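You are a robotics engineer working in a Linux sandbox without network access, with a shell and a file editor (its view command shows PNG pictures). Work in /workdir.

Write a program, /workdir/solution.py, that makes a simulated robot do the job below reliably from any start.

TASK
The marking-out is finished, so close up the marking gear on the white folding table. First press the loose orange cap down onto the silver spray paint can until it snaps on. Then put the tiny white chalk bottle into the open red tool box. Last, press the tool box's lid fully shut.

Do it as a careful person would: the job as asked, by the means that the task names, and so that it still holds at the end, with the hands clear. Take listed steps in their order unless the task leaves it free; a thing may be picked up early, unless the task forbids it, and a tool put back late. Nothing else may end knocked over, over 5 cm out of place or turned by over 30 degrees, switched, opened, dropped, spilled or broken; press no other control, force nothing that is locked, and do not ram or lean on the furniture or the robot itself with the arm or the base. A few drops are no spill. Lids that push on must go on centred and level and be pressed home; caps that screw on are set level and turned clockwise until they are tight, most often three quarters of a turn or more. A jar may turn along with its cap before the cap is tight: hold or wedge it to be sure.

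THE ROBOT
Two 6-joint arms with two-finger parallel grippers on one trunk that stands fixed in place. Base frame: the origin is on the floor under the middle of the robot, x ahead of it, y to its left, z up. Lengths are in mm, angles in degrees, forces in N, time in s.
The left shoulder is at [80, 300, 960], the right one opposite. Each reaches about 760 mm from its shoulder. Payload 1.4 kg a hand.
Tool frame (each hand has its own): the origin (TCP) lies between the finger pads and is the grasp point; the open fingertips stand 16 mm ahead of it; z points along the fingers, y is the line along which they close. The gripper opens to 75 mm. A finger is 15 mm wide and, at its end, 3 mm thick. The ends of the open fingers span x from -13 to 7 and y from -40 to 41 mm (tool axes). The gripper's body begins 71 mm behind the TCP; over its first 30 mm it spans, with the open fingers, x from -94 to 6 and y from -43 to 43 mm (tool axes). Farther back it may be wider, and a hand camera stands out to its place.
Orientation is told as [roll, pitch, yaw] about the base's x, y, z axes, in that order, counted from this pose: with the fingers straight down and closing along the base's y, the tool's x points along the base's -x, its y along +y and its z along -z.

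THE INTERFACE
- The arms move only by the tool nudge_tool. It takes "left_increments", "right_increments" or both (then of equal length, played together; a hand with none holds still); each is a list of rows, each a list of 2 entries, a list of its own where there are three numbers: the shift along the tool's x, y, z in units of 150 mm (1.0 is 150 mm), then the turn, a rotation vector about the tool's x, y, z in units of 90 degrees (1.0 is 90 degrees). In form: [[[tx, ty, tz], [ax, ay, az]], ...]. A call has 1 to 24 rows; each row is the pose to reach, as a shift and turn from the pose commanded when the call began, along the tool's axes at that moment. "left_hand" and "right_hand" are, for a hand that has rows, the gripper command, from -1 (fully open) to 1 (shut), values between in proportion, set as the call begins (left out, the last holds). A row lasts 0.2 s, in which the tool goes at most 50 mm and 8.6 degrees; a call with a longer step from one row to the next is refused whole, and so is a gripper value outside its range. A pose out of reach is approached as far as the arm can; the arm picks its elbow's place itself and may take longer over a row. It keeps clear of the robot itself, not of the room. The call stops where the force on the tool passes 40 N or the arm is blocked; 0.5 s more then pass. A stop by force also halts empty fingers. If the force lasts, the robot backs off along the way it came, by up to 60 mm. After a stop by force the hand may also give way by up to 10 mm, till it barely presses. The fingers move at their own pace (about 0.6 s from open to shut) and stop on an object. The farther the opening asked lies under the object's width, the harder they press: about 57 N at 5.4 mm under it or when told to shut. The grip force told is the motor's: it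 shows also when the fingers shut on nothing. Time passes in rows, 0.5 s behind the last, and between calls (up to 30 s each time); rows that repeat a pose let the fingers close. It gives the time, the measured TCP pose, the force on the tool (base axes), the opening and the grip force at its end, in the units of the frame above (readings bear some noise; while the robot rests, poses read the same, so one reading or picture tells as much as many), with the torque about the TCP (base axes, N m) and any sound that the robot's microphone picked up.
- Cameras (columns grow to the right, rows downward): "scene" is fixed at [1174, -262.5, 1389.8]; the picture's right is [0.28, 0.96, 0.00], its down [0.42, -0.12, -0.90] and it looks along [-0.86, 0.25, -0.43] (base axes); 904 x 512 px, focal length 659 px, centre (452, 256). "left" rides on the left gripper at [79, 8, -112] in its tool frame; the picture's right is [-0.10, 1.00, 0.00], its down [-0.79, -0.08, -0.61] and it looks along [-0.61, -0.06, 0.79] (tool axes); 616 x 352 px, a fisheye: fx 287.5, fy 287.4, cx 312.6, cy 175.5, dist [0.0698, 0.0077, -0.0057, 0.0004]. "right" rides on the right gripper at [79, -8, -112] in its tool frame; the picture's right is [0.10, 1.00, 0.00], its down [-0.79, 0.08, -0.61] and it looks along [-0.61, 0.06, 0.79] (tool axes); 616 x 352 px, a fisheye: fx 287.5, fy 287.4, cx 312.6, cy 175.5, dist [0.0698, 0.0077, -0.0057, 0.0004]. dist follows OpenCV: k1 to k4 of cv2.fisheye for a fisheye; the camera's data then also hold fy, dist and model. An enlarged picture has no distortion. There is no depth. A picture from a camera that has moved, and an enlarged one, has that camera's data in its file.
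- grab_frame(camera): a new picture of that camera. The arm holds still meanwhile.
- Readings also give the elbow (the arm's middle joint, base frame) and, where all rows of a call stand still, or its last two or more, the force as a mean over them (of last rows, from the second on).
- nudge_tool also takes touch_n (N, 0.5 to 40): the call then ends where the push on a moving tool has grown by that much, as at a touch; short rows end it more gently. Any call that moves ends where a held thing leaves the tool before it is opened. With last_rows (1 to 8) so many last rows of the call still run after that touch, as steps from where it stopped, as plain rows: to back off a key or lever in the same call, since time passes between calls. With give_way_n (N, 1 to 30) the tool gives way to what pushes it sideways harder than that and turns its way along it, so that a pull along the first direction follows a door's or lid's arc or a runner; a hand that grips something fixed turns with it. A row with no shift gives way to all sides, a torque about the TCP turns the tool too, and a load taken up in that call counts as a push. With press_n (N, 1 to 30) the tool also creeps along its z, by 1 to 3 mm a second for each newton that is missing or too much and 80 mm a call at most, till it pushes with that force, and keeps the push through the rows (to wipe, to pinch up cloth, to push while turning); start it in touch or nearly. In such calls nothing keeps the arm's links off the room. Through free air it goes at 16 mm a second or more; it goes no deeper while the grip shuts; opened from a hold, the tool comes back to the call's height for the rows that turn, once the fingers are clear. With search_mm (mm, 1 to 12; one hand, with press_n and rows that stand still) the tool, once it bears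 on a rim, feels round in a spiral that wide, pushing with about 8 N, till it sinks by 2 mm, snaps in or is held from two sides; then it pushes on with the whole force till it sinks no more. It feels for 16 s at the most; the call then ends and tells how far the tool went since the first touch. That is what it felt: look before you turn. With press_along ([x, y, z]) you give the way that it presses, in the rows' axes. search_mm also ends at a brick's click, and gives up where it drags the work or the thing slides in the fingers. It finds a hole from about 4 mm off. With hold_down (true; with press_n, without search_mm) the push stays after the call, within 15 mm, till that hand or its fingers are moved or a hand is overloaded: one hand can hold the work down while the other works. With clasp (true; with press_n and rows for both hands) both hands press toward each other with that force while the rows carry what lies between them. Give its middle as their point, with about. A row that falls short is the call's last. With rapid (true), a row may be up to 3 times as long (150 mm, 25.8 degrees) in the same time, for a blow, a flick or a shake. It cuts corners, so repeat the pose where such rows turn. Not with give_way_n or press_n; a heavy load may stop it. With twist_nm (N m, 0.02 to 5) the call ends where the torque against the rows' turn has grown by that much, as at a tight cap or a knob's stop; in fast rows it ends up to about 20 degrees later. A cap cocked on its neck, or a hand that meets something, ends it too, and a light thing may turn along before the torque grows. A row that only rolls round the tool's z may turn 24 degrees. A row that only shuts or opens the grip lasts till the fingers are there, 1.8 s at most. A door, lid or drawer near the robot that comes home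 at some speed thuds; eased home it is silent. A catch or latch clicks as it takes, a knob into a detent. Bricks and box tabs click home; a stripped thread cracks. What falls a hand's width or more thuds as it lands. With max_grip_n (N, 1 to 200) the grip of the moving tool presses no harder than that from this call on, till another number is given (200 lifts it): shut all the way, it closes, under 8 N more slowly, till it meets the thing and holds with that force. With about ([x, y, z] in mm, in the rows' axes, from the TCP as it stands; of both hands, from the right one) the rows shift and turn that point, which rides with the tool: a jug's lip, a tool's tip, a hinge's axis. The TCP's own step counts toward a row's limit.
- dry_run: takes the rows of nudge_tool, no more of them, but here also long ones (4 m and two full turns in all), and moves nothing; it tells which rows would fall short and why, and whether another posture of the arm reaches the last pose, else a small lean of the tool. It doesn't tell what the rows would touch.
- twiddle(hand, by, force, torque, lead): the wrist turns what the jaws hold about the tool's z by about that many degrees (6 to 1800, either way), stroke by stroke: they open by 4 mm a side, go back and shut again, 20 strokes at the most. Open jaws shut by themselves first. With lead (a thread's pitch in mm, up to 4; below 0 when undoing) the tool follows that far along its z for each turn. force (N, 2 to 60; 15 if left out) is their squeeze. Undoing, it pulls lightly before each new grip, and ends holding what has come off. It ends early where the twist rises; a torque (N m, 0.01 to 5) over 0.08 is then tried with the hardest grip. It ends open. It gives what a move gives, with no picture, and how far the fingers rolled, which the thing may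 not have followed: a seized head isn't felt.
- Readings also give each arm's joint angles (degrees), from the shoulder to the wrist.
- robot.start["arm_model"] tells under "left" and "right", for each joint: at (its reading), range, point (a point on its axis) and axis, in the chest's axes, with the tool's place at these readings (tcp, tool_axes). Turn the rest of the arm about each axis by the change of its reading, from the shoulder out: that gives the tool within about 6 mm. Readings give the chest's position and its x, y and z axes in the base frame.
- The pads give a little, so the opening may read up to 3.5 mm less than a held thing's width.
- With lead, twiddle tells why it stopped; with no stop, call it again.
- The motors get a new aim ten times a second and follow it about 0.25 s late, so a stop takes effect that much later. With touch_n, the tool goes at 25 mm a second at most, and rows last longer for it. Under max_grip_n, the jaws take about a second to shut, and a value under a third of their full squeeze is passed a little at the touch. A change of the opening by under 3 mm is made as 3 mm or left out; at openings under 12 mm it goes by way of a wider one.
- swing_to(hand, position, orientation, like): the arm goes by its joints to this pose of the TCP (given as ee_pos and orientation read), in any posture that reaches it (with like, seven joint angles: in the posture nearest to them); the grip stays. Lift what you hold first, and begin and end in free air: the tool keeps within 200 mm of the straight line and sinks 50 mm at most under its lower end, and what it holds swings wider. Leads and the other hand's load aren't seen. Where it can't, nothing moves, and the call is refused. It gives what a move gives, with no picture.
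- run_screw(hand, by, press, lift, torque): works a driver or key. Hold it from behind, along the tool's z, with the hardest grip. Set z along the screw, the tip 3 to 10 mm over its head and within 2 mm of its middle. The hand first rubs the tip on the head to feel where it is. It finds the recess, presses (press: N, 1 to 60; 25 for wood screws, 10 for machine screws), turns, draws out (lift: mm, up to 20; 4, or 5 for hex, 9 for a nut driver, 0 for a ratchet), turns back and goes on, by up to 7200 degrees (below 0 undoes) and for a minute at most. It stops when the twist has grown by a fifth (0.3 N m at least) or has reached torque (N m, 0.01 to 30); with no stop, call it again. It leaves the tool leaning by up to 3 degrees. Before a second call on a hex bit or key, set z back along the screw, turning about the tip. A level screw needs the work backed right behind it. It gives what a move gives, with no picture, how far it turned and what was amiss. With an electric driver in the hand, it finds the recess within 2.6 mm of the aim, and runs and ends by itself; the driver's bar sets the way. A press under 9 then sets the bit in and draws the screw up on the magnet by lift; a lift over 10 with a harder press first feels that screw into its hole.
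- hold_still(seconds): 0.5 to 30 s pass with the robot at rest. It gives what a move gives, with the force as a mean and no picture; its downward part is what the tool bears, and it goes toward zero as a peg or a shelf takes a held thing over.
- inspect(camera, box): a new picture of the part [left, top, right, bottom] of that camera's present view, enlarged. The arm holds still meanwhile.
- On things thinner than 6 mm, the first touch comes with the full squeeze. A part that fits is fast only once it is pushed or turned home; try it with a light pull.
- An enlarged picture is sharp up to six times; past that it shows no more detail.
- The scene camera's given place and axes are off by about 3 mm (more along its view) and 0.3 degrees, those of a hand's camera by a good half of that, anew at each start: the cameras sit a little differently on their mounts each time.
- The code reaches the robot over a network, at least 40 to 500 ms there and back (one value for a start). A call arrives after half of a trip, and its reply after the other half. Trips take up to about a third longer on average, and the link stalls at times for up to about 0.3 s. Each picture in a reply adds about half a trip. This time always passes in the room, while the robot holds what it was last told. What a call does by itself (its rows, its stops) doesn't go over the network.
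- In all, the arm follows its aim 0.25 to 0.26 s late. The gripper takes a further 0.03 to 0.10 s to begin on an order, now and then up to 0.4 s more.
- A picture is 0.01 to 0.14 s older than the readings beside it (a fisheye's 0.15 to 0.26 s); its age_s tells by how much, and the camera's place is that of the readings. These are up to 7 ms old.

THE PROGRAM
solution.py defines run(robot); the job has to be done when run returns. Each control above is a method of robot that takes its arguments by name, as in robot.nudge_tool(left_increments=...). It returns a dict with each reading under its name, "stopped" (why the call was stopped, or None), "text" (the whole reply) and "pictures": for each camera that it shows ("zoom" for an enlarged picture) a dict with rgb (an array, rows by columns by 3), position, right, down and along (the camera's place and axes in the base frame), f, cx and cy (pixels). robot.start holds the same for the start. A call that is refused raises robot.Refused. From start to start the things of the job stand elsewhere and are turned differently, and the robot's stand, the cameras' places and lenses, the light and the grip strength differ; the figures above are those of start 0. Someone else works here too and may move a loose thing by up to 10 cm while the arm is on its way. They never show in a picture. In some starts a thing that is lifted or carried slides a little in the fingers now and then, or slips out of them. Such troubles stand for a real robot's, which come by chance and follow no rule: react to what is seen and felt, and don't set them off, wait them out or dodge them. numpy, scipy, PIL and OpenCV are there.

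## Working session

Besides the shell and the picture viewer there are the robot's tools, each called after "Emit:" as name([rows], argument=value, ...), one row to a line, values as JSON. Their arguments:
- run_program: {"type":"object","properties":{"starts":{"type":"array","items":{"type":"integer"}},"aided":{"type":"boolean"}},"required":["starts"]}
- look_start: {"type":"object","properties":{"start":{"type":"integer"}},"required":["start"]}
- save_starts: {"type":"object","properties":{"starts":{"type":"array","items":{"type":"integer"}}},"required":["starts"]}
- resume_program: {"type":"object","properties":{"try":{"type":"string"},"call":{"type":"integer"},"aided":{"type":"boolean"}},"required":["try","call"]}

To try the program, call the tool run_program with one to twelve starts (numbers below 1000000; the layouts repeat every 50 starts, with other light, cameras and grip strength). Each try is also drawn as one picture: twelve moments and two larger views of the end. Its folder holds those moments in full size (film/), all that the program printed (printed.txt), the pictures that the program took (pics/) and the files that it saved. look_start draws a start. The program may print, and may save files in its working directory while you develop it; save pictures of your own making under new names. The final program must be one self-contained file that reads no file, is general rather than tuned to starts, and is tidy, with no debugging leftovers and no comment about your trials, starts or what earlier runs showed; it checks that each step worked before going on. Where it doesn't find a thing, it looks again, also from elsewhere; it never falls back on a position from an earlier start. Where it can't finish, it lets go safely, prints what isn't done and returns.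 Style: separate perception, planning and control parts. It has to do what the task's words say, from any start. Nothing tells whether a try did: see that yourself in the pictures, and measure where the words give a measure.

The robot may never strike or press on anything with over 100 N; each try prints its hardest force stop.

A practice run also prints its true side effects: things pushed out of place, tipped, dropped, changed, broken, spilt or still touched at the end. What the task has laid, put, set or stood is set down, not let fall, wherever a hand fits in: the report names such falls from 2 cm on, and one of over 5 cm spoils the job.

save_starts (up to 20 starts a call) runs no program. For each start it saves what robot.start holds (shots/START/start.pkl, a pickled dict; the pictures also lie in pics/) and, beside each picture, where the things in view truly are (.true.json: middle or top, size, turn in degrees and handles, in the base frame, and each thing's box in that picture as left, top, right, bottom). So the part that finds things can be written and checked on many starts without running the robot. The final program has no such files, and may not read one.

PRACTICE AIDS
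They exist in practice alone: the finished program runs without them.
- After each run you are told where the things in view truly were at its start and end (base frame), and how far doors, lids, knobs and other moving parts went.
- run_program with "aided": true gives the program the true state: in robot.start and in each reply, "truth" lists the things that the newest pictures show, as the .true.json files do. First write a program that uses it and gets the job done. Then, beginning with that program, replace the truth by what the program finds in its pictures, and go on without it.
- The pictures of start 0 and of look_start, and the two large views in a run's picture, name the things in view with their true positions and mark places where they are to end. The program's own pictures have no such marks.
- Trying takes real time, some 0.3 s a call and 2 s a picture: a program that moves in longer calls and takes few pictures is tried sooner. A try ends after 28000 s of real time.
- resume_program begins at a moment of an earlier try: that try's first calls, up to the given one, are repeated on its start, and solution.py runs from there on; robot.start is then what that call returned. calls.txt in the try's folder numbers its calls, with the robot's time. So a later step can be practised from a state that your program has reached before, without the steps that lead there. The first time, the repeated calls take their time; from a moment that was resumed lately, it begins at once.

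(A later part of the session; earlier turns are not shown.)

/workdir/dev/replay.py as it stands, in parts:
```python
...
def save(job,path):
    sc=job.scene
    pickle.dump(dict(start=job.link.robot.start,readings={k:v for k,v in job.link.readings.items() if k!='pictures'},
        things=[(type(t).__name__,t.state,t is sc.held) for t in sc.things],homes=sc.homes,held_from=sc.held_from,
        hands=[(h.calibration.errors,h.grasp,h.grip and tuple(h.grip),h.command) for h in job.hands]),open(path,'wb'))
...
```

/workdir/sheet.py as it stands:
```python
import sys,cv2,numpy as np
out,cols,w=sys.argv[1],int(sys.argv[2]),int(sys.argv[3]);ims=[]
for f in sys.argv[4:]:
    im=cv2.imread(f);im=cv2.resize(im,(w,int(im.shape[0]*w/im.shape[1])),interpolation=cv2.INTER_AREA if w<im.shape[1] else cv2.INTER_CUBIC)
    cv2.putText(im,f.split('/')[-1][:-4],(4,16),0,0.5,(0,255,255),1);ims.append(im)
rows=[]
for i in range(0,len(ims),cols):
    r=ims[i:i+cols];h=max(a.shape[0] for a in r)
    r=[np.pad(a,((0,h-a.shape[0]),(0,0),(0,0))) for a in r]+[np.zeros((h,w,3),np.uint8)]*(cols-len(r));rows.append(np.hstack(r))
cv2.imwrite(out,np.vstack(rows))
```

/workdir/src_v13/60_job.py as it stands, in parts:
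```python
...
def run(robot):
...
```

Emit:
run_program(starts=[1001,1009,1014,1016,1022,1025,1028,1036,1047,1049])

```text
start 1001: the program ran to its end; ended at 474 s after 215 calls; force stops 0; side effects: none; picture: runs/060_start1001/film.png
truly, at the start (base frame, mm): marking paint can middle [352.0, 231.0, 842.0], turned -159.0 degrees; chalk bottle middle [193.0, 17.0, 777.0], turned -71.0 degrees; tool box middle [530.0, 60.0, 801.0], turned -90.0 degrees; tool box lid middle [705.0, 60.0, 957.0], turned to 105.0 degrees (shut 0.0, open 105.0); marking paint cap middle [260.0, 200.0, 768.0], turned 0.0 degrees; white screw carton middle [472.0, -415.0, 875.0], turned -4.0 degrees; delivery note middle [420.0, 440.0, 740.0], its own corners [[346.0, 281.0, 740.0], [552.0, 325.0, 740.0], [494.0, 599.0, 740.0], [288.0, 555.0, 740.0]], 100% lying open; ceiling clip box middle [364.0, -706.0, 752.0], turned 10.0 degrees; power load box middle [485.0, -665.0, 802.0], turned 8.0 degrees; travel mug lid middle [600.0, 565.0, 938.0], turned 0.0 degrees; drive pin box middle [475.0, -675.0, 760.0], turned 52.0 degrees; travel mug middle [600.0, 565.0, 833.0], turned 0.0 degrees
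truly, at the end (base frame, mm): marking paint can middle [352.0, 231.0, 842.0], turned -159.0 degrees; tool box middle [528.0, 61.0, 801.0], turned -91.0 degrees; tool box lid middle [527.0, 61.0, 907.0], turned to -0.0 degrees (shut 0.0, open 105.0); marking paint cap middle [352.0, 231.0, 933.0], turned -15.0 degrees; white screw carton middle [472.0, -415.0, 875.0], turned -4.0 degrees; delivery note middle [420.0, 440.0, 740.0], its own corners [[346.0, 281.0, 740.0], [552.0, 325.0, 740.0], [494.0, 599.0, 740.0], [288.0, 555.0, 740.0]], 100% lying open; travel mug lid middle [600.0, 565.0, 938.0], turned 0.0 degrees
truly, parts that move: tool box lid turns from 0 (shut) to 105 (open) degrees: 105 at the start, -0 to 105 on the way, -0 at the end; site radio volume dial turns from 0 (shut) to 120 (open) degrees: 0 at the start, 0 to 0 on the way, 0 at the end; orange carton back flap turns from 0 (shut) to 200 (open) degrees: 118 at the start, 118 to 118 on the way, 118 at the end; site radio tuning dial turns from 0 (shut) to 180 (open) degrees: 0 at the start, 0 to 0 on the way, 0 at the end
cap_can: the cap did not snap on

start 1009: the program ran to its end; ended at 414 s after 204 calls; force stops 0; side effects: none; picture: runs/060_start1009/film.png
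truly, at the start (base frame, mm): marking paint can middle [443.0, 15.0, 842.0], turned -1.0 degrees; chalk bottle middle [397.0, -60.0, 777.0], turned -163.0 degrees; tool box middle [666.0, -36.0, 801.0], turned 83.0 degrees; tool box lid middle [492.0, -16.0, 957.0], turned to 105.0 degrees (shut 0.0, open 105.0); delivery note middle [520.0, 340.0, 740.0], its own corners [[446.0, 181.0, 740.0], [652.0, 225.0, 740.0], [594.0, 499.0, 740.0], [388.0, 455.0, 740.0]], 100% lying open; marking paint cap middle [360.0, 100.0, 768.0], turned 0.0 degrees; white screw carton middle [572.0, -515.0, 875.0], turned -4.0 degrees; travel mug lid middle [700.0, 465.0, 938.0], turned 0.0 degrees; travel mug middle [700.0, 465.0, 833.0], turned 0.0 degrees
truly, at the end (base frame, mm): marking paint can middle [406.0, 34.0, 842.0], turned -1.0 degrees; tool box middle [669.0, -36.0, 801.0], turned 83.0 degrees; tool box lid middle [670.0, -36.0, 907.0], turned to -0.0 degrees (shut 0.0, open 105.0); marking paint cap middle [406.0, 34.0, 933.0], turned 47.0 degrees; delivery note middle [520.0, 340.0, 740.0], its own corners [[446.0, 181.0, 740.0], [652.0, 225.0, 740.0], [594.0, 499.0, 740.0], [388.0, 455.0, 740.0]], 100% lying open; white screw carton middle [572.0, -515.0, 875.0], turned -4.0 degrees
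truly, parts that move: tool box lid turns from 0 (shut) to 105 (open) degrees: 105 at the start, -0 to 105 on the way, -0 at the end; site radio volume dial turns from 0 (shut) to 120 (open) degrees: 0 at the start, 0 to 0 on the way, 0 at the end; site radio tuning dial turns from 0 (shut) to 180 (open) degrees: 0 at the start, 0 to 0 on the way, 0 at the end; orange carton back flap turns from 0 (shut) to 200 (open) degrees: 118 at the start, 118 to 118 on the way, 118 at the end

start 1014: the program ran to its end; ended at 264 s after 150 calls; force stops 0; side effects: none; picture: runs/060_start1014/film.png
truly, at the start (base frame, mm): marking paint can middle [406.0, 48.0, 842.0], turned 39.0 degrees; chalk bottle middle [433.0, -54.0, 777.0], turned -133.0 degrees; tool box middle [580.0, -90.0, 801.0], turned -90.0 degrees; tool box lid middle [755.0, -90.0, 957.0], turned to 105.0 degrees (shut 0.0, open 105.0); delivery note middle [470.0, 290.0, 740.0], its own corners [[396.0, 131.0, 740.0], [602.0, 175.0, 740.0], [544.0, 449.0, 740.0], [338.0, 405.0, 740.0]], 100% lying open; travel mug lid middle [650.0, 415.0, 938.0], turned 0.0 degrees; marking paint cap middle [310.0, 50.0, 768.0], turned 0.0 degrees; travel mug middle [650.0, 415.0, 833.0], turned 0.0 degrees; white screw carton middle [522.0, -565.0, 875.0], turned -4.0 degrees; folding plan table middle [628.0, 617.0, 370.0], turned 0.0 degrees
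truly, at the end (base frame, mm): marking paint can middle [406.0, 48.0, 842.0], turned 39.0 degrees; tool box middle [579.0, -90.0, 801.0], turned -90.0 degrees; tool box lid middle [578.0, -90.0, 907.0], turned to -0.0 degrees (shut 0.0, open 105.0); marking paint cap middle [406.0, 48.0, 933.0], turned 15.0 degrees; delivery note middle [470.0, 290.0, 740.0], its own corners [[396.0, 131.0, 740.0], [602.0, 175.0, 740.0], [544.0, 449.0, 740.0], [338.0, 405.0, 740.0]], 100% lying open; white screw carton middle [522.0, -565.0, 875.0], turned -4.0 degrees; travel mug lid middle [650.0, 415.0, 938.0], turned 0.0 degrees
truly, parts that move: tool box lid turns from 0 (shut) to 105 (open) degrees: 105 at the start, -0 to 105 on the way, -0 at the end; site radio volume dial turns from 0 (shut) to 120 (open) degrees: 0 at the start, 0 to 0 on the way, 0 at the end; site radio tuning dial turns from 0 (shut) to 180 (open) degrees: 0 at the start, 0 to 0 on the way, 0 at the end; orange carton back flap turns from 0 (shut) to 200 (open) degrees: 118 at the start, 118 to 118 on the way, 118 at the end

start 1016: the program ran to its end; ended at 255 s after 145 calls; force stops 0; side effects: none; picture: runs/060_start1016/film.png
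truly, at the start (base frame, mm): marking paint can middle [448.0, -30.0, 842.0], turned 15.0 degrees; chalk bottle middle [275.0, -149.0, 777.0], turned -134.0 degrees; tool box middle [618.0, -107.0, 801.0], turned -91.0 degrees; tool box lid middle [793.0, -109.0, 957.0], turned to 105.0 degrees (shut 0.0, open 105.0); delivery note middle [470.0, 290.0, 740.0], its own corners [[396.0, 131.0, 740.0], [602.0, 175.0, 740.0], [544.0, 449.0, 740.0], [338.0, 405.0, 740.0]], 100% lying open; marking paint cap middle [310.0, 50.0, 768.0], turned 0.0 degrees; travel mug lid middle [650.0, 415.0, 938.0], turned 0.0 degrees; travel mug middle [650.0, 415.0, 833.0], turned 0.0 degrees; white screw carton middle [522.0, -565.0, 875.0], turned -4.0 degrees; folding plan table middle [628.0, 617.0, 370.0], turned 0.0 degrees
truly, at the end (base frame, mm): marking paint can middle [448.0, -30.0, 842.0], turned 16.0 degrees; tool box middle [617.0, -107.0, 801.0], turned -91.0 degrees; tool box lid middle [616.0, -107.0, 907.0], turned to -0.0 degrees (shut 0.0, open 105.0); marking paint cap middle [448.0, -30.0, 933.0], turned -29.0 degrees; delivery note middle [470.0, 290.0, 740.0], its own corners [[396.0, 131.0, 740.0], [602.0, 175.0, 740.0], [544.0, 449.0, 740.0], [338.0, 405.0, 740.0]], 100% lying open; white screw carton middle [522.0, -565.0, 875.0], turned -4.0 degrees; travel mug lid middle [650.0, 415.0, 938.0], turned 0.0 degrees
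truly, parts that move: tool box lid turns from 0 (shut) to 105 (open) degrees: 105 at the start, -0 to 105 on the way, -0 at the end; site radio volume dial turns from 0 (shut) to 120 (open) degrees: 0 at the start, 0 to 0 on the way, 0 at the end; site radio tuning dial turns from 0 (shut) to 180 (open) degrees: 0 at the start, 0 to 0 on the way, 0 at the end; orange carton back flap turns from 0 (shut) to 200 (open) degrees: 118 at the start, 118 to 118 on the way, 118 at the end; orange carton right flap turns from 0 (shut) to 200 (open) degrees: 128.1 at the start, 128.1 to 128.1 on the way, 128.1 at the end

start 1022: the program ran to its end; ended at 239 s after 138 calls; force stops 0; side effects: none; picture: runs/060_start1022/film.png
truly, at the start (base frame, mm): marking paint can middle [352.0, 74.0, 842.0], turned -149.0 degrees; chalk bottle middle [391.0, -23.0, 777.0], turned 111.0 degrees; tool box middle [530.0, -40.0, 801.0], turned -90.0 degrees; tool box lid middle [705.0, -40.0, 957.0], turned to 105.0 degrees (shut 0.0, open 105.0); delivery note middle [420.0, 340.0, 740.0], its own corners [[346.0, 181.0, 740.0], [552.0, 225.0, 740.0], [494.0, 499.0, 740.0], [288.0, 455.0, 740.0]], 100% lying open; marking paint cap middle [260.0, 100.0, 768.0], turned 0.0 degrees; travel mug lid middle [600.0, 465.0, 938.0], turned 0.0 degrees; travel mug middle [600.0, 465.0, 833.0], turned 0.0 degrees; white screw carton middle [472.0, -515.0, 875.0], turned -4.0 degrees; anchor box middle [810.0, 220.0, 777.0], turned -12.0 degrees; orange carton back flap middle [744.0, -490.0, 918.0], turned to 118.0 degrees (shut 0.0, open 200.0); folding plan table middle [578.0, 667.0, 370.0], turned 0.0 degrees
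truly, at the end (base frame, mm): marking paint can middle [352.0, 74.0, 842.0], turned -149.0 degrees; tool box middle [530.0, -40.0, 801.0], turned -90.0 degrees; tool box lid middle [529.0, -40.0, 907.0], turned to -0.0 degrees (shut 0.0, open 105.0); marking paint cap middle [352.0, 74.0, 933.0], turned 13.0 degrees; white screw carton middle [472.0, -515.0, 875.0], turned -4.0 degrees; delivery note middle [420.0, 340.0, 740.0], its own corners [[346.0, 181.0, 740.0], [552.0, 225.0, 740.0], [494.0, 499.0, 740.0], [288.0, 455.0, 740.0]], 100% lying open; travel mug lid middle [600.0, 465.0, 938.0], turned 0.0 degrees; travel mug middle [600.0, 465.0, 833.0], turned 0.0 degrees
truly, parts that move: tool box lid turns from 0 (shut) to 105 (open) degrees: 105 at the start, -0 to 105 on the way, -0 at the end; orange carton back flap turns from 0 (shut) to 200 (open) degrees: 118 at the start, 118 to 118 on the way, 118 at the end; site radio tuning dial turns from 0 (shut) to 180 (open) degrees: 0 at the start, 0 to 0 on the way, 0 at the end; site radio volume dial turns from 0 (shut) to 120 (open) degrees: 0 at the start, 0 to 0 on the way, 0 at the end

start 1025: the program ran to its end; ended at 239 s after 150 calls; force stops 0; side effects: none; picture: runs/060_start1025/film.png
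truly, at the start (base frame, mm): marking paint can middle [378.0, -86.0, 842.0], turned 84.0 degrees; chalk bottle middle [455.0, -121.0, 777.0], turned -171.0 degrees; tool box middle [630.0, -140.0, 801.0], turned -90.0 degrees; tool box lid middle [805.0, -140.0, 957.0], turned to 105.0 degrees (shut 0.0, open 105.0); delivery note middle [520.0, 240.0, 740.0], its own corners [[446.0, 81.0, 740.0], [652.0, 125.0, 740.0], [594.0, 399.0, 740.0], [388.0, 355.0, 740.0]], 100% lying open; travel mug lid middle [700.0, 365.0, 938.0], turned 0.0 degrees; travel mug middle [700.0, 365.0, 833.0], turned 0.0 degrees; marking paint cap middle [360.0, 0.0, 768.0], turned 0.0 degrees; white screw carton middle [572.0, -615.0, 875.0], turned -4.0 degrees; folding plan table middle [678.0, 567.0, 370.0], turned 0.0 degrees
truly, at the end (base frame, mm): marking paint can middle [378.0, -86.0, 842.0], turned 84.0 degrees; tool box middle [623.0, -138.0, 801.0], turned -92.0 degrees; tool box lid middle [622.0, -138.0, 907.0], turned to -0.0 degrees (shut 0.0, open 105.0); marking paint cap middle [378.0, -86.0, 933.0], turned 15.0 degrees; delivery note middle [520.0, 240.0, 740.0], its own corners [[446.0, 81.0, 740.0], [652.0, 125.0, 740.0], [594.0, 399.0, 740.0], [388.0, 355.0, 740.0]], 100% lying open
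truly, parts that move: tool box lid turns from 0 (shut) to 105 (open) degrees: 105 at the start, -0 to 105 on the way, -0 at the end; orange carton back flap turns from 0 (shut) to 200 (open) degrees: 118 at the start, 118 to 118 on the way, 118 at the end; site radio volume dial turns from 0 (shut) to 120 (open) degrees: 0 at the start, 0 to 0 on the way, 0 at the end

start 1028: the program ran to its end; ended at 254 s after 146 calls; force stops 0; side effects: none; picture: runs/060_start1028/film.png
truly, at the start (base frame, mm): marking paint can middle [408.0, 98.0, 842.0], turned -131.0 degrees; chalk bottle middle [381.0, -108.0, 777.0], turned 75.0 degrees; tool box middle [580.0, -40.0, 801.0], turned -90.0 degrees; tool box lid middle [755.0, -40.0, 957.0], turned to 105.0 degrees (shut 0.0, open 105.0); delivery note middle [470.0, 340.0, 740.0], its own corners [[396.0, 181.0, 740.0], [602.0, 225.0, 740.0], [544.0, 499.0, 740.0], [338.0, 455.0, 740.0]], 100% lying open; marking paint cap middle [310.0, 100.0, 768.0], turned 0.0 degrees; travel mug lid middle [650.0, 465.0, 938.0], turned 0.0 degrees; travel mug middle [650.0, 465.0, 833.0], turned 0.0 degrees; white screw carton middle [522.0, -515.0, 875.0], turned -4.0 degrees
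truly, at the end (base frame, mm): marking paint can middle [408.0, 98.0, 842.0], turned -130.0 degrees; tool box middle [583.0, -40.0, 801.0], turned -89.0 degrees; tool box lid middle [581.0, -40.0, 907.0], turned to -0.0 degrees (shut 0.0, open 105.0); marking paint cap middle [408.0, 98.0, 933.0], turned -45.0 degrees; delivery note middle [470.0, 340.0, 740.0], its own corners [[396.0, 181.0, 740.0], [602.0, 225.0, 740.0], [544.0, 499.0, 740.0], [338.0, 455.0, 740.0]], 100% lying open; white screw carton middle [522.0, -515.0, 875.0], turned -4.0 degrees; travel mug lid middle [650.0, 465.0, 938.0], turned 0.0 degrees
truly, parts that move: tool box lid turns from 0 (shut) to 105 (open) degrees: 105 at the start, -0 to 105 on the way, -0 at the end; site radio volume dial turns from 0 (shut) to 120 (open) degrees: 0 at the start, 0 to 0 on the way, 0 at the end; site radio tuning dial turns from 0 (shut) to 180 (open) degrees: 0 at the start, 0 to 0 on the way, 0 at the end; orange carton back flap turns from 0 (shut) to 200 (open) degrees: 118 at the start, 118 to 118 on the way, 118 at the end

start 1036: the program ran to its end; ended at 296 s after 150 calls; force stops 0; side effects: none; picture: runs/060_start1036/film.png
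truly, at the start (base frame, mm): marking paint can middle [351.0, 135.0, 842.0], turned -116.0 degrees; chalk bottle middle [257.0, -55.0, 777.0], turned -72.0 degrees; tool box middle [530.0, -40.0, 801.0], turned -90.0 degrees; tool box lid middle [705.0, -40.0, 957.0], turned to 105.0 degrees (shut 0.0, open 105.0); delivery note middle [420.0, 340.0, 740.0], its own corners [[346.0, 181.0, 740.0], [552.0, 225.0, 740.0], [494.0, 499.0, 740.0], [288.0, 455.0, 740.0]], 100% lying open; marking paint cap middle [260.0, 100.0, 768.0], turned 0.0 degrees; travel mug lid middle [600.0, 465.0, 938.0], turned 0.0 degrees; travel mug middle [600.0, 465.0, 833.0], turned 0.0 degrees; white screw carton middle [472.0, -515.0, 875.0], turned -4.0 degrees; anchor box middle [810.0, 220.0, 777.0], turned -12.0 degrees; orange carton back flap middle [744.0, -490.0, 918.0], turned to 118.0 degrees (shut 0.0, open 200.0); folding plan table middle [578.0, 667.0, 370.0], turned 0.0 degrees
truly, at the end (base frame, mm): marking paint can middle [351.0, 135.0, 842.0], turned -116.0 degrees; tool box middle [528.0, -39.0, 801.0], turned -91.0 degrees; tool box lid middle [527.0, -39.0, 907.0], turned to -0.0 degrees (shut 0.0, open 105.0); marking paint cap middle [351.0, 135.0, 933.0], turned 54.0 degrees; white screw carton middle [472.0, -515.0, 875.0], turned -4.0 degrees; delivery note middle [420.0, 340.0, 740.0], its own corners [[346.0, 181.0, 740.0], [552.0, 225.0, 740.0], [494.0, 499.0, 740.0], [288.0, 455.0, 740.0]], 100% lying open; travel mug lid middle [600.0, 465.0, 938.0], turned 0.0 degrees; travel mug middle [600.0, 465.0, 833.0], turned 0.0 degrees
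truly, parts that move: tool box lid turns from 0 (shut) to 105 (open) degrees: 105 at the start, -0 to 105 on the way, -0 at the end; orange carton back flap turns from 0 (shut) to 200 (open) degrees: 118 at the start, 118 to 118 on the way, 118 at the end; site radio tuning dial turns from 0 (shut) to 180 (open) degrees: 0 at the start, 0 to 0 on the way, 0 at the end; site radio volume dial turns from 0 (shut) to 120 (open) degrees: 0 at the start, 0 to 0 on the way, 0 at the end

start 1047: the program ran to its end; ended at 421 s after 238 calls; force stops 0; side effects: none; picture: runs/060_start1047/film.png
truly, at the start (base frame, mm): marking paint can middle [355.0, 75.0, 842.0], turned 12.0 degrees; chalk bottle middle [191.0, -14.0, 777.0], turned -149.0 degrees; tool box middle [554.0, -52.0, 801.0], turned -80.0 degrees; tool box lid middle [726.0, -22.0, 957.0], turned to 105.0 degrees (shut 0.0, open 105.0); delivery note middle [420.0, 340.0, 740.0], its own corners [[346.0, 181.0, 740.0], [552.0, 225.0, 740.0], [494.0, 499.0, 740.0], [288.0, 455.0, 740.0]], 100% lying open; marking paint cap middle [260.0, 100.0, 768.0], turned 0.0 degrees; travel mug lid middle [600.0, 465.0, 938.0], turned 0.0 degrees; travel mug middle [600.0, 465.0, 833.0], turned 0.0 degrees; white screw carton middle [472.0, -515.0, 875.0], turned -4.0 degrees; anchor box middle [810.0, 220.0, 777.0], turned -12.0 degrees; orange carton back flap middle [744.0, -490.0, 918.0], turned to 118.0 degrees (shut 0.0, open 200.0)
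truly, at the end (base frame, mm): marking paint can middle [355.0, 75.0, 842.0], turned 12.0 degrees; tool box middle [552.0, -51.0, 801.0], turned -81.0 degrees; tool box lid middle [551.0, -52.0, 907.0], turned to -0.0 degrees (shut 0.0, open 105.0); marking paint cap middle [355.0, 75.0, 933.0], turned -17.0 degrees; white screw carton middle [472.0, -515.0, 875.0], turned -4.0 degrees; delivery note middle [420.0, 340.0, 740.0], its own corners [[346.0, 181.0, 740.0], [552.0, 225.0, 740.0], [494.0, 499.0, 740.0], [288.0, 455.0, 740.0]], 100% lying open; travel mug lid middle [600.0, 465.0, 938.0], turned 0.0 degrees; travel mug middle [600.0, 465.0, 833.0], turned 0.0 degrees
truly, parts that move: tool box lid turns from 0 (shut) to 105 (open) degrees: 105 at the start, -0 to 105 on the way, -0 at the end; orange carton back flap turns from 0 (shut) to 200 (open) degrees: 118 at the start, 118 to 118 on the way, 118 at the end; site radio volume dial turns from 0 (shut) to 120 (open) degrees: 0 at the start, 0 to 0 on the way, 0 at the end; site radio tuning dial turns from 0 (shut) to 180 (open) degrees: 0 at the start, 0 to 0 on the way, 0 at the end
stow_bottle: the right hand was stopped: stopped in row 5 (right hand): the held thing left the tool; the commanded pose is now the measured one
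stow_bottle: the right hand was stopped: stopped in row 6 (right hand): the held thing left the tool; the commanded pose is now the measured one

start 1049: the program ran to its end; ended at 237 s after 147 calls; force stops 0; side effects: none; picture: runs/060_start1049/film.png
truly, at the start (base frame, mm): marking paint can middle [441.0, 102.0, 842.0], turned 94.0 degrees; chalk bottle middle [261.0, -66.0, 777.0], turned 14.0 degrees; tool box middle [503.0, -71.0, 801.0], turned -175.0 degrees; tool box lid middle [517.0, -245.0, 957.0], turned to 105.0 degrees (shut 0.0, open 105.0); white screw carton middle [472.0, -515.0, 875.0], turned -4.0 degrees; delivery note middle [420.0, 340.0, 740.0], its own corners [[346.0, 181.0, 740.0], [552.0, 225.0, 740.0], [494.0, 499.0, 740.0], [288.0, 455.0, 740.0]], 100% lying open; marking paint cap middle [260.0, 100.0, 768.0], turned 0.0 degrees; travel mug lid middle [600.0, 465.0, 938.0], turned 0.0 degrees; travel mug middle [600.0, 465.0, 833.0], turned 0.0 degrees
truly, at the end (base frame, mm): marking paint can middle [441.0, 103.0, 842.0], turned 95.0 degrees; tool box middle [505.0, -68.0, 801.0], turned -177.0 degrees; tool box lid middle [505.0, -67.0, 907.0], turned to -0.0 degrees (shut 0.0, open 105.0); marking paint cap middle [441.0, 103.0, 933.0], turned 60.0 degrees; white screw carton middle [472.0, -515.0, 875.0], turned -4.0 degrees; delivery note middle [420.0, 340.0, 740.0], its own corners [[346.0, 181.0, 740.0], [552.0, 225.0, 740.0], [494.0, 499.0, 740.0], [288.0, 455.0, 740.0]], 100% lying open; travel mug lid middle [600.0, 465.0, 938.0], turned 0.0 degrees; travel mug middle [600.0, 465.0, 833.0], turned 0.0 degrees
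truly, parts that move: tool box lid turns from 0 (shut) to 105 (open) degrees: 105 at the start, -0 to 105 on the way, -0 at the end; site radio volume dial turns from 0 (shut) to 120 (open) degrees: 0 at the start, 0 to 0 on the way, 0 at the end
```

```bash
cd /workdir; cmp solution.py solution_v13.py && echo same; cat dev/sheet.py; for s in 1001 1009 1014 1016 1022 1025 1028 1036 1047 1049; do echo "== $s: $(ls runs/060_start$s/pics/*.png | wc -l) pics; $(cat runs/060_start$s/printed.txt | tr '\n' '|' | cut -c1-250)"; done; ls runs/060_start1047 runs/060_start1047/pics | head -30; tail -45 runs/060_start1014/calls.txt | tr '\n' ';'
```

```text
same
import sys,glob,os
from PIL import Image,ImageDraw
out=sys.argv[1]; rows=[]
for spec in sys.argv[2:]:
    r,k=spec.split(':'); k=int(k)
    z=sorted(glob.glob(f'runs/{r}/pics/*_zoom.png')); l=sorted(glob.glob(f'runs/{r}/pics/*_left.png')); g=sorted(glob.glob(f'runs/{r}/pics/*_right.png'))
    t=Image.new('RGB',(880,252))
    for i,f in enumerate((l[k],g[k])):
        im=Image.open(f).convert('RGB').resize((440,252)); ImageDraw.Draw(im).text((3,3),r+' '+os.path.basename(f),fill=(255,255,0)); t.paste(im,(440*i,0))
    rows.append(t)
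S=Image.new('RGB',(1760,252*((len(rows)+1)//2)))
for i,t in enumerate(rows): S.paste(t,(880*(i%2),252*(i//2)))
S.save(out)
== 1001: 84 pics; cap_can: the cap did not snap on|
== 1009: 87 pics; 
== 1014: 66 pics; 
== 1016: 66 pics; 
== 1022: 66 pics; 
== 1025: 63 pics; 
== 1028: 63 pics; 
== 1036: 66 pics; 
== 1047: 102 pics; stow_bottle: the right hand was stopped: stopped in row 5 (right hand): the held thing left the tool; the commanded pose is now the measured one|stow_bottle: the right hand was stopped: stopped in row 6 (right hand): the held thing left the tool; the
== 1049: 66 pics; 
runs/060_start1047:
calls.txt
film
film.png
pics
printed.txt
solution.py

runs/060_start1047/pics:
000_left.json
000_left.png
000_right.json
000_right.png
000_scene.json
000_scene.png
008_zoom.json
008_zoom.png
009_left.json
009_left.png
010_right.json
010_right.png
016_zoom.json
016_zoom.png
017_left.json
017_left.png
018_right.json
018_right.png
022_zoom.json
022_zoom.png
023_left.json
106 193.9 s grab_frame;107 194.0 s grab_frame;108 198.2 s nudge_tool;109 203.2 s nudge_tool;110 204.0 s nudge_tool;111 204.2 s inspect;112 204.3 s grab_frame;113 204.5 s grab_frame;114 208.3 s nudge_tool;115 209.1 s nudge_tool;116 209.9 s nudge_tool;117 210.8 s nudge_tool;118 214.3 s nudge_tool;119 218.1 s nudge_tool;120 218.3 s inspect;121 218.4 s grab_frame;122 218.6 s grab_frame;123 225.4 s nudge_tool;124 226.3 s nudge_tool;125 231.7 s nudge_tool;126 234.1 s nudge_tool;127 236.2 s nudge_tool;128 236.3 s inspect;129 236.5 s grab_frame;130 236.7 s grab_frame;131 241.0 s nudge_tool;132 243.0 s nudge_tool;133 243.1 s inspect;134 243.3 s grab_frame;135 243.5 s grab_frame;136 246.8 s nudge_tool;137 247.6 s nudge_tool;138 248.4 s nudge_tool;139 249.5 s nudge_tool;140 250.5 s nudge_tool;141 251.5 s nudge_tool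;142 252.5 s nudge_tool;143 253.7 s nudge_tool;144 256.2 s nudge_tool;145 257.6 s nudge_tool;146 257.7 s inspect;147 257.8 s grab_frame;148 258.0 s grab_frame;149 261.2 s nudge_tool;150 264.0 s nudge_tool;
```

```bash
cd /workdir; python dev/sheet.py /tmp/x.png $(for s in 1001 1014 1016 1022 1025 1028 1036 1047 1049; do echo 060_start$s:-6; done) 060_start1009:-4; python - <<'E'
from PIL import Image,ImageDraw
ims=[]
for s in (1001,1009,1014,1016,1022,1025,1028,1036,1047,1049):
    im=Image.open(f'runs/060_start{s}/film.png').convert('RGB').crop((100,700,540,980)); ImageDraw.Draw(im).text((3,3),str(s),fill=(255,0,0)); ims.append(im)
S=Image.new('RGB',(440*4,280*3))
for i,t in enumerate(ims): S.paste(t,(440*(i%4),280*(i//4)))
S.save('/tmp/y.png')
E
```

```text
(no output)
```

View /tmp/x.png

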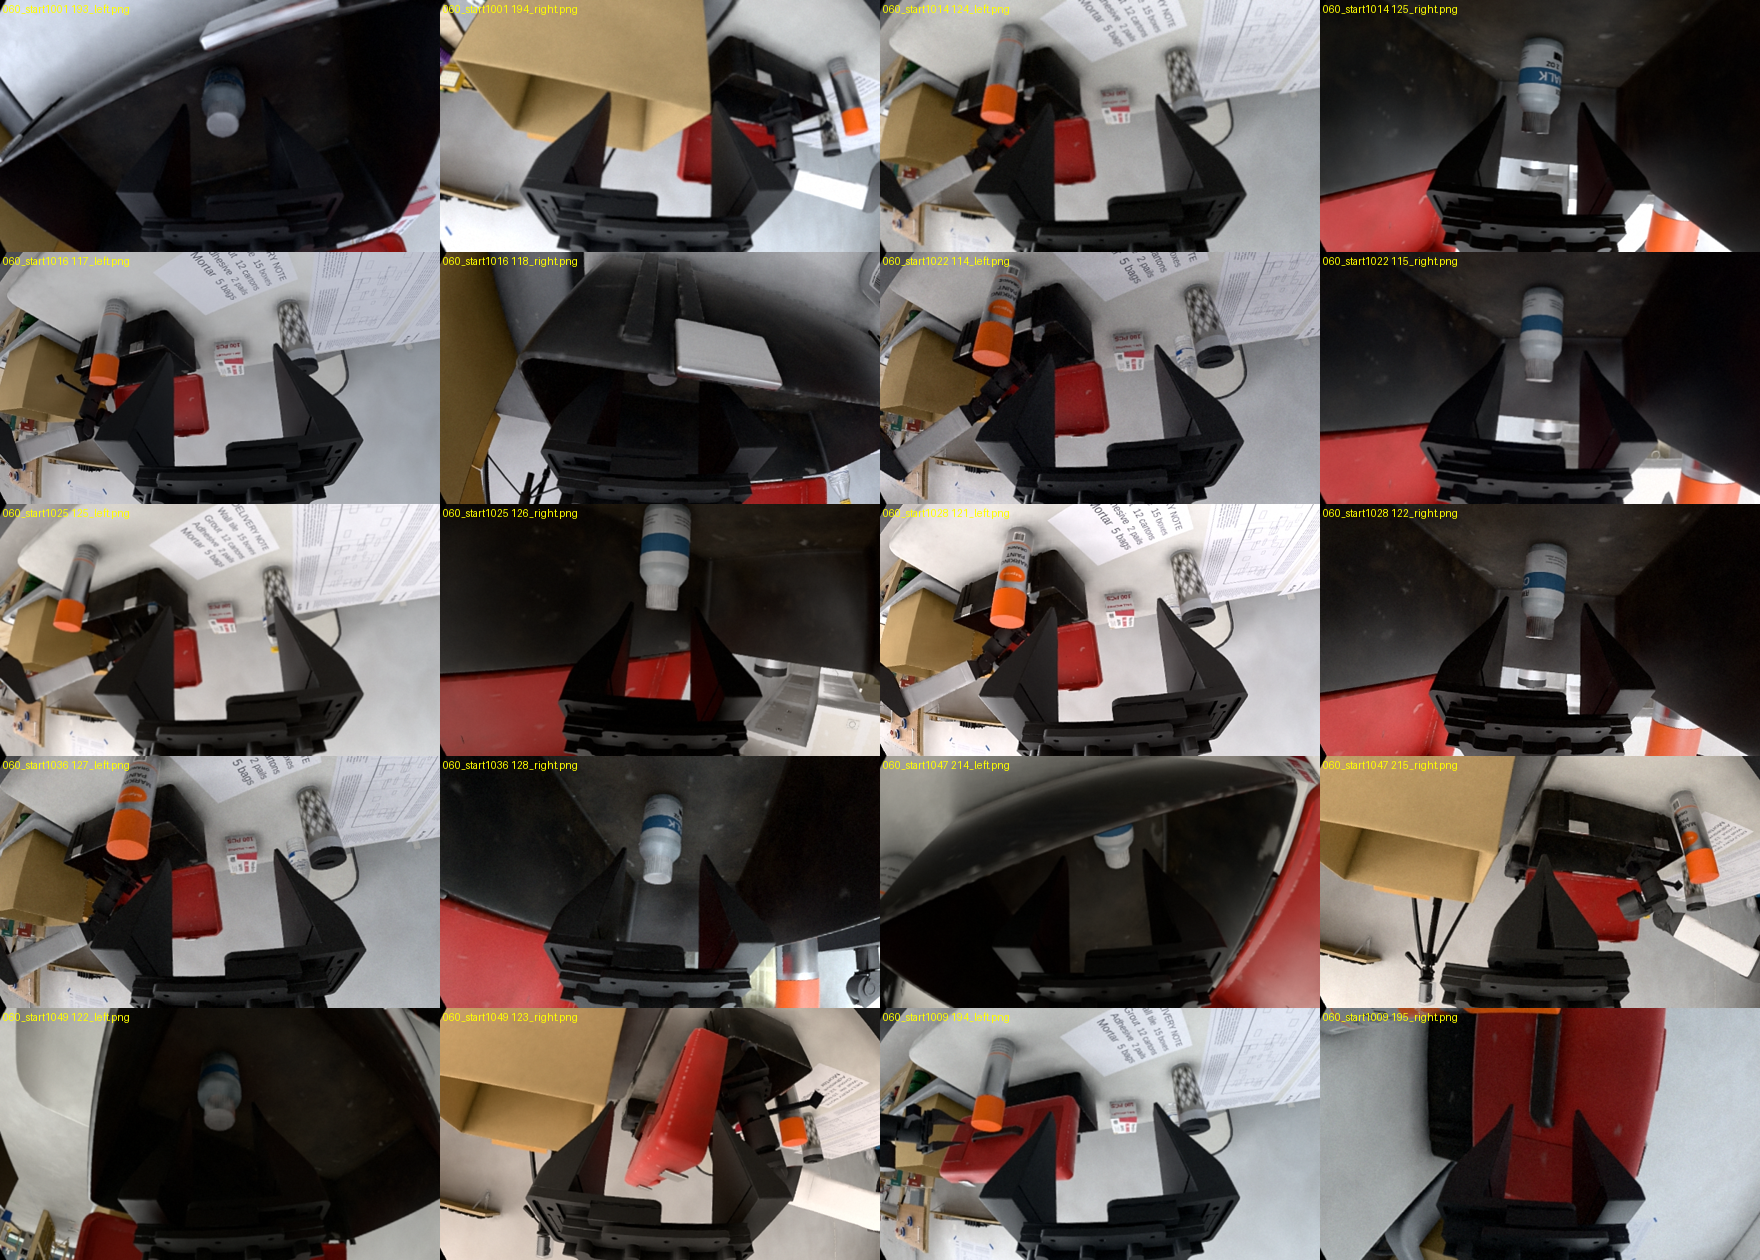

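View /tmp/y.png

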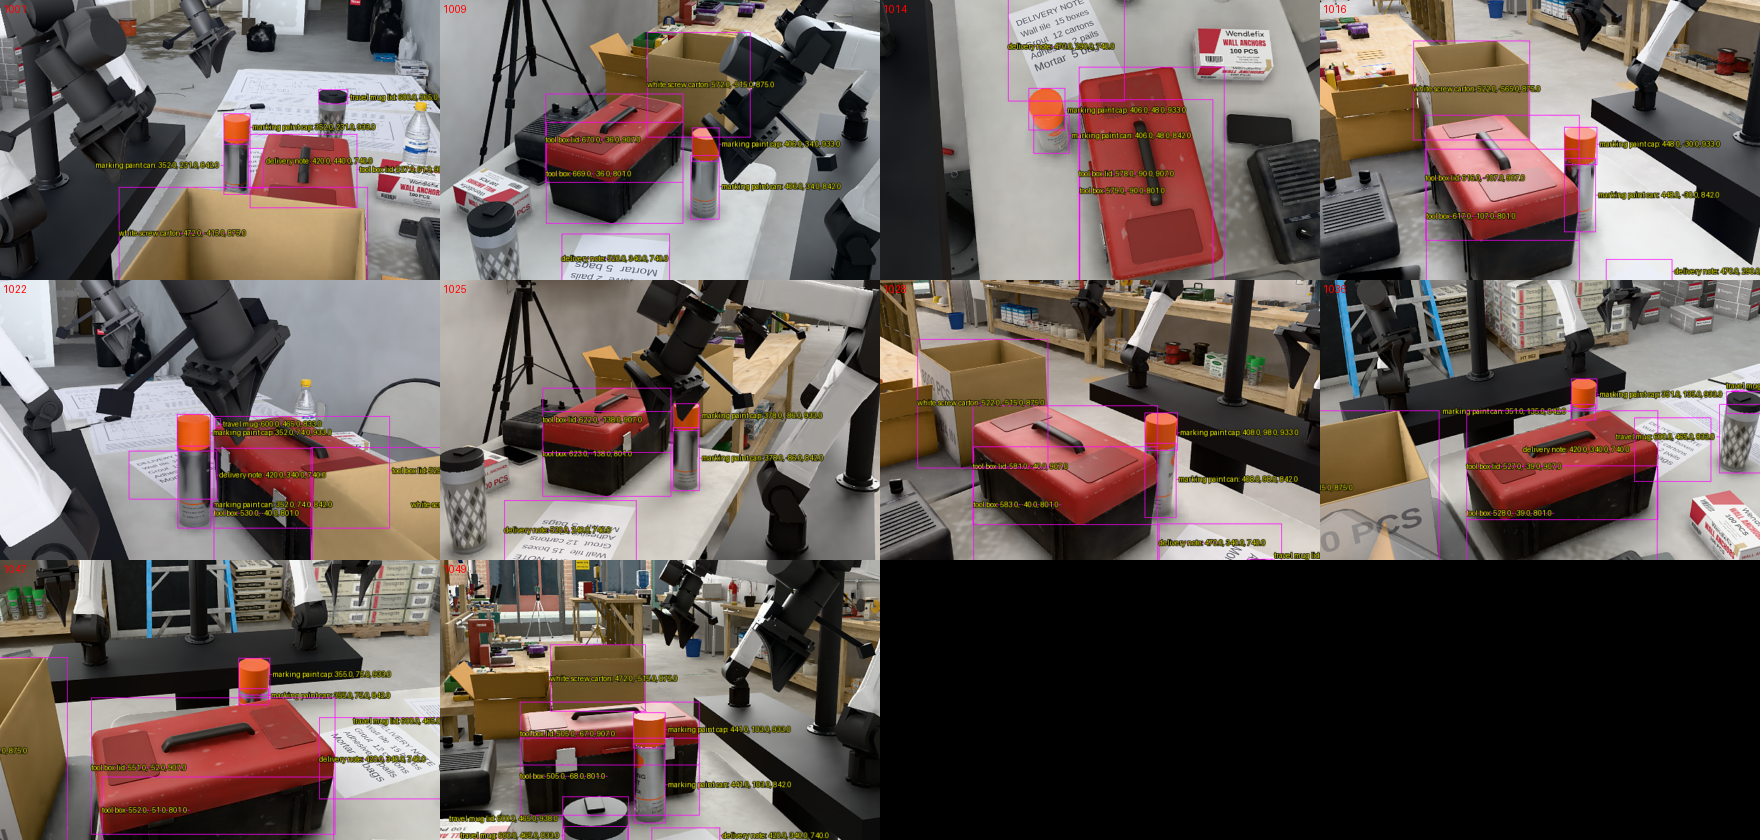

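```bash
cd /workdir; python - <<'E'
import glob,os
from PIL import Image,ImageDraw
import numpy as np
def strip(run,cams,lo,hi):
    out=[]
    for f in sorted(glob.glob(f'runs/{run}/pics/*.png')):
        n,c=os.path.basename(f)[:-4].split('_')
        if c in cams and lo<=int(n)<=hi:
            a=np.array(Image.open(f).convert('RGB').resize((352,201))); im=Image.fromarray((255*(a/255)**.7).astype(np.uint8))
            ImageDraw.Draw(im).text((3,3),f'{run[9:]} {n} {c}',fill=(255,255,0)); out.append(im)
    return out
def save(ims,f):
    S=Image.new('RGB',(352*5,201*((len(ims)+4)//5)))
    for i,t in enumerate(ims): S.paste(t,(352*(i%5),201*(i//5)))
    S.save(f)
save(strip('060_start1009',('right','zoom'),150,190)+strip('060_start1001',('left','right'),40,125),'/tmp/x.png')
save(strip('060_start1047',('right','zoom'),75,195),'/tmp/y.png')
E
```

```text
(no output)
```

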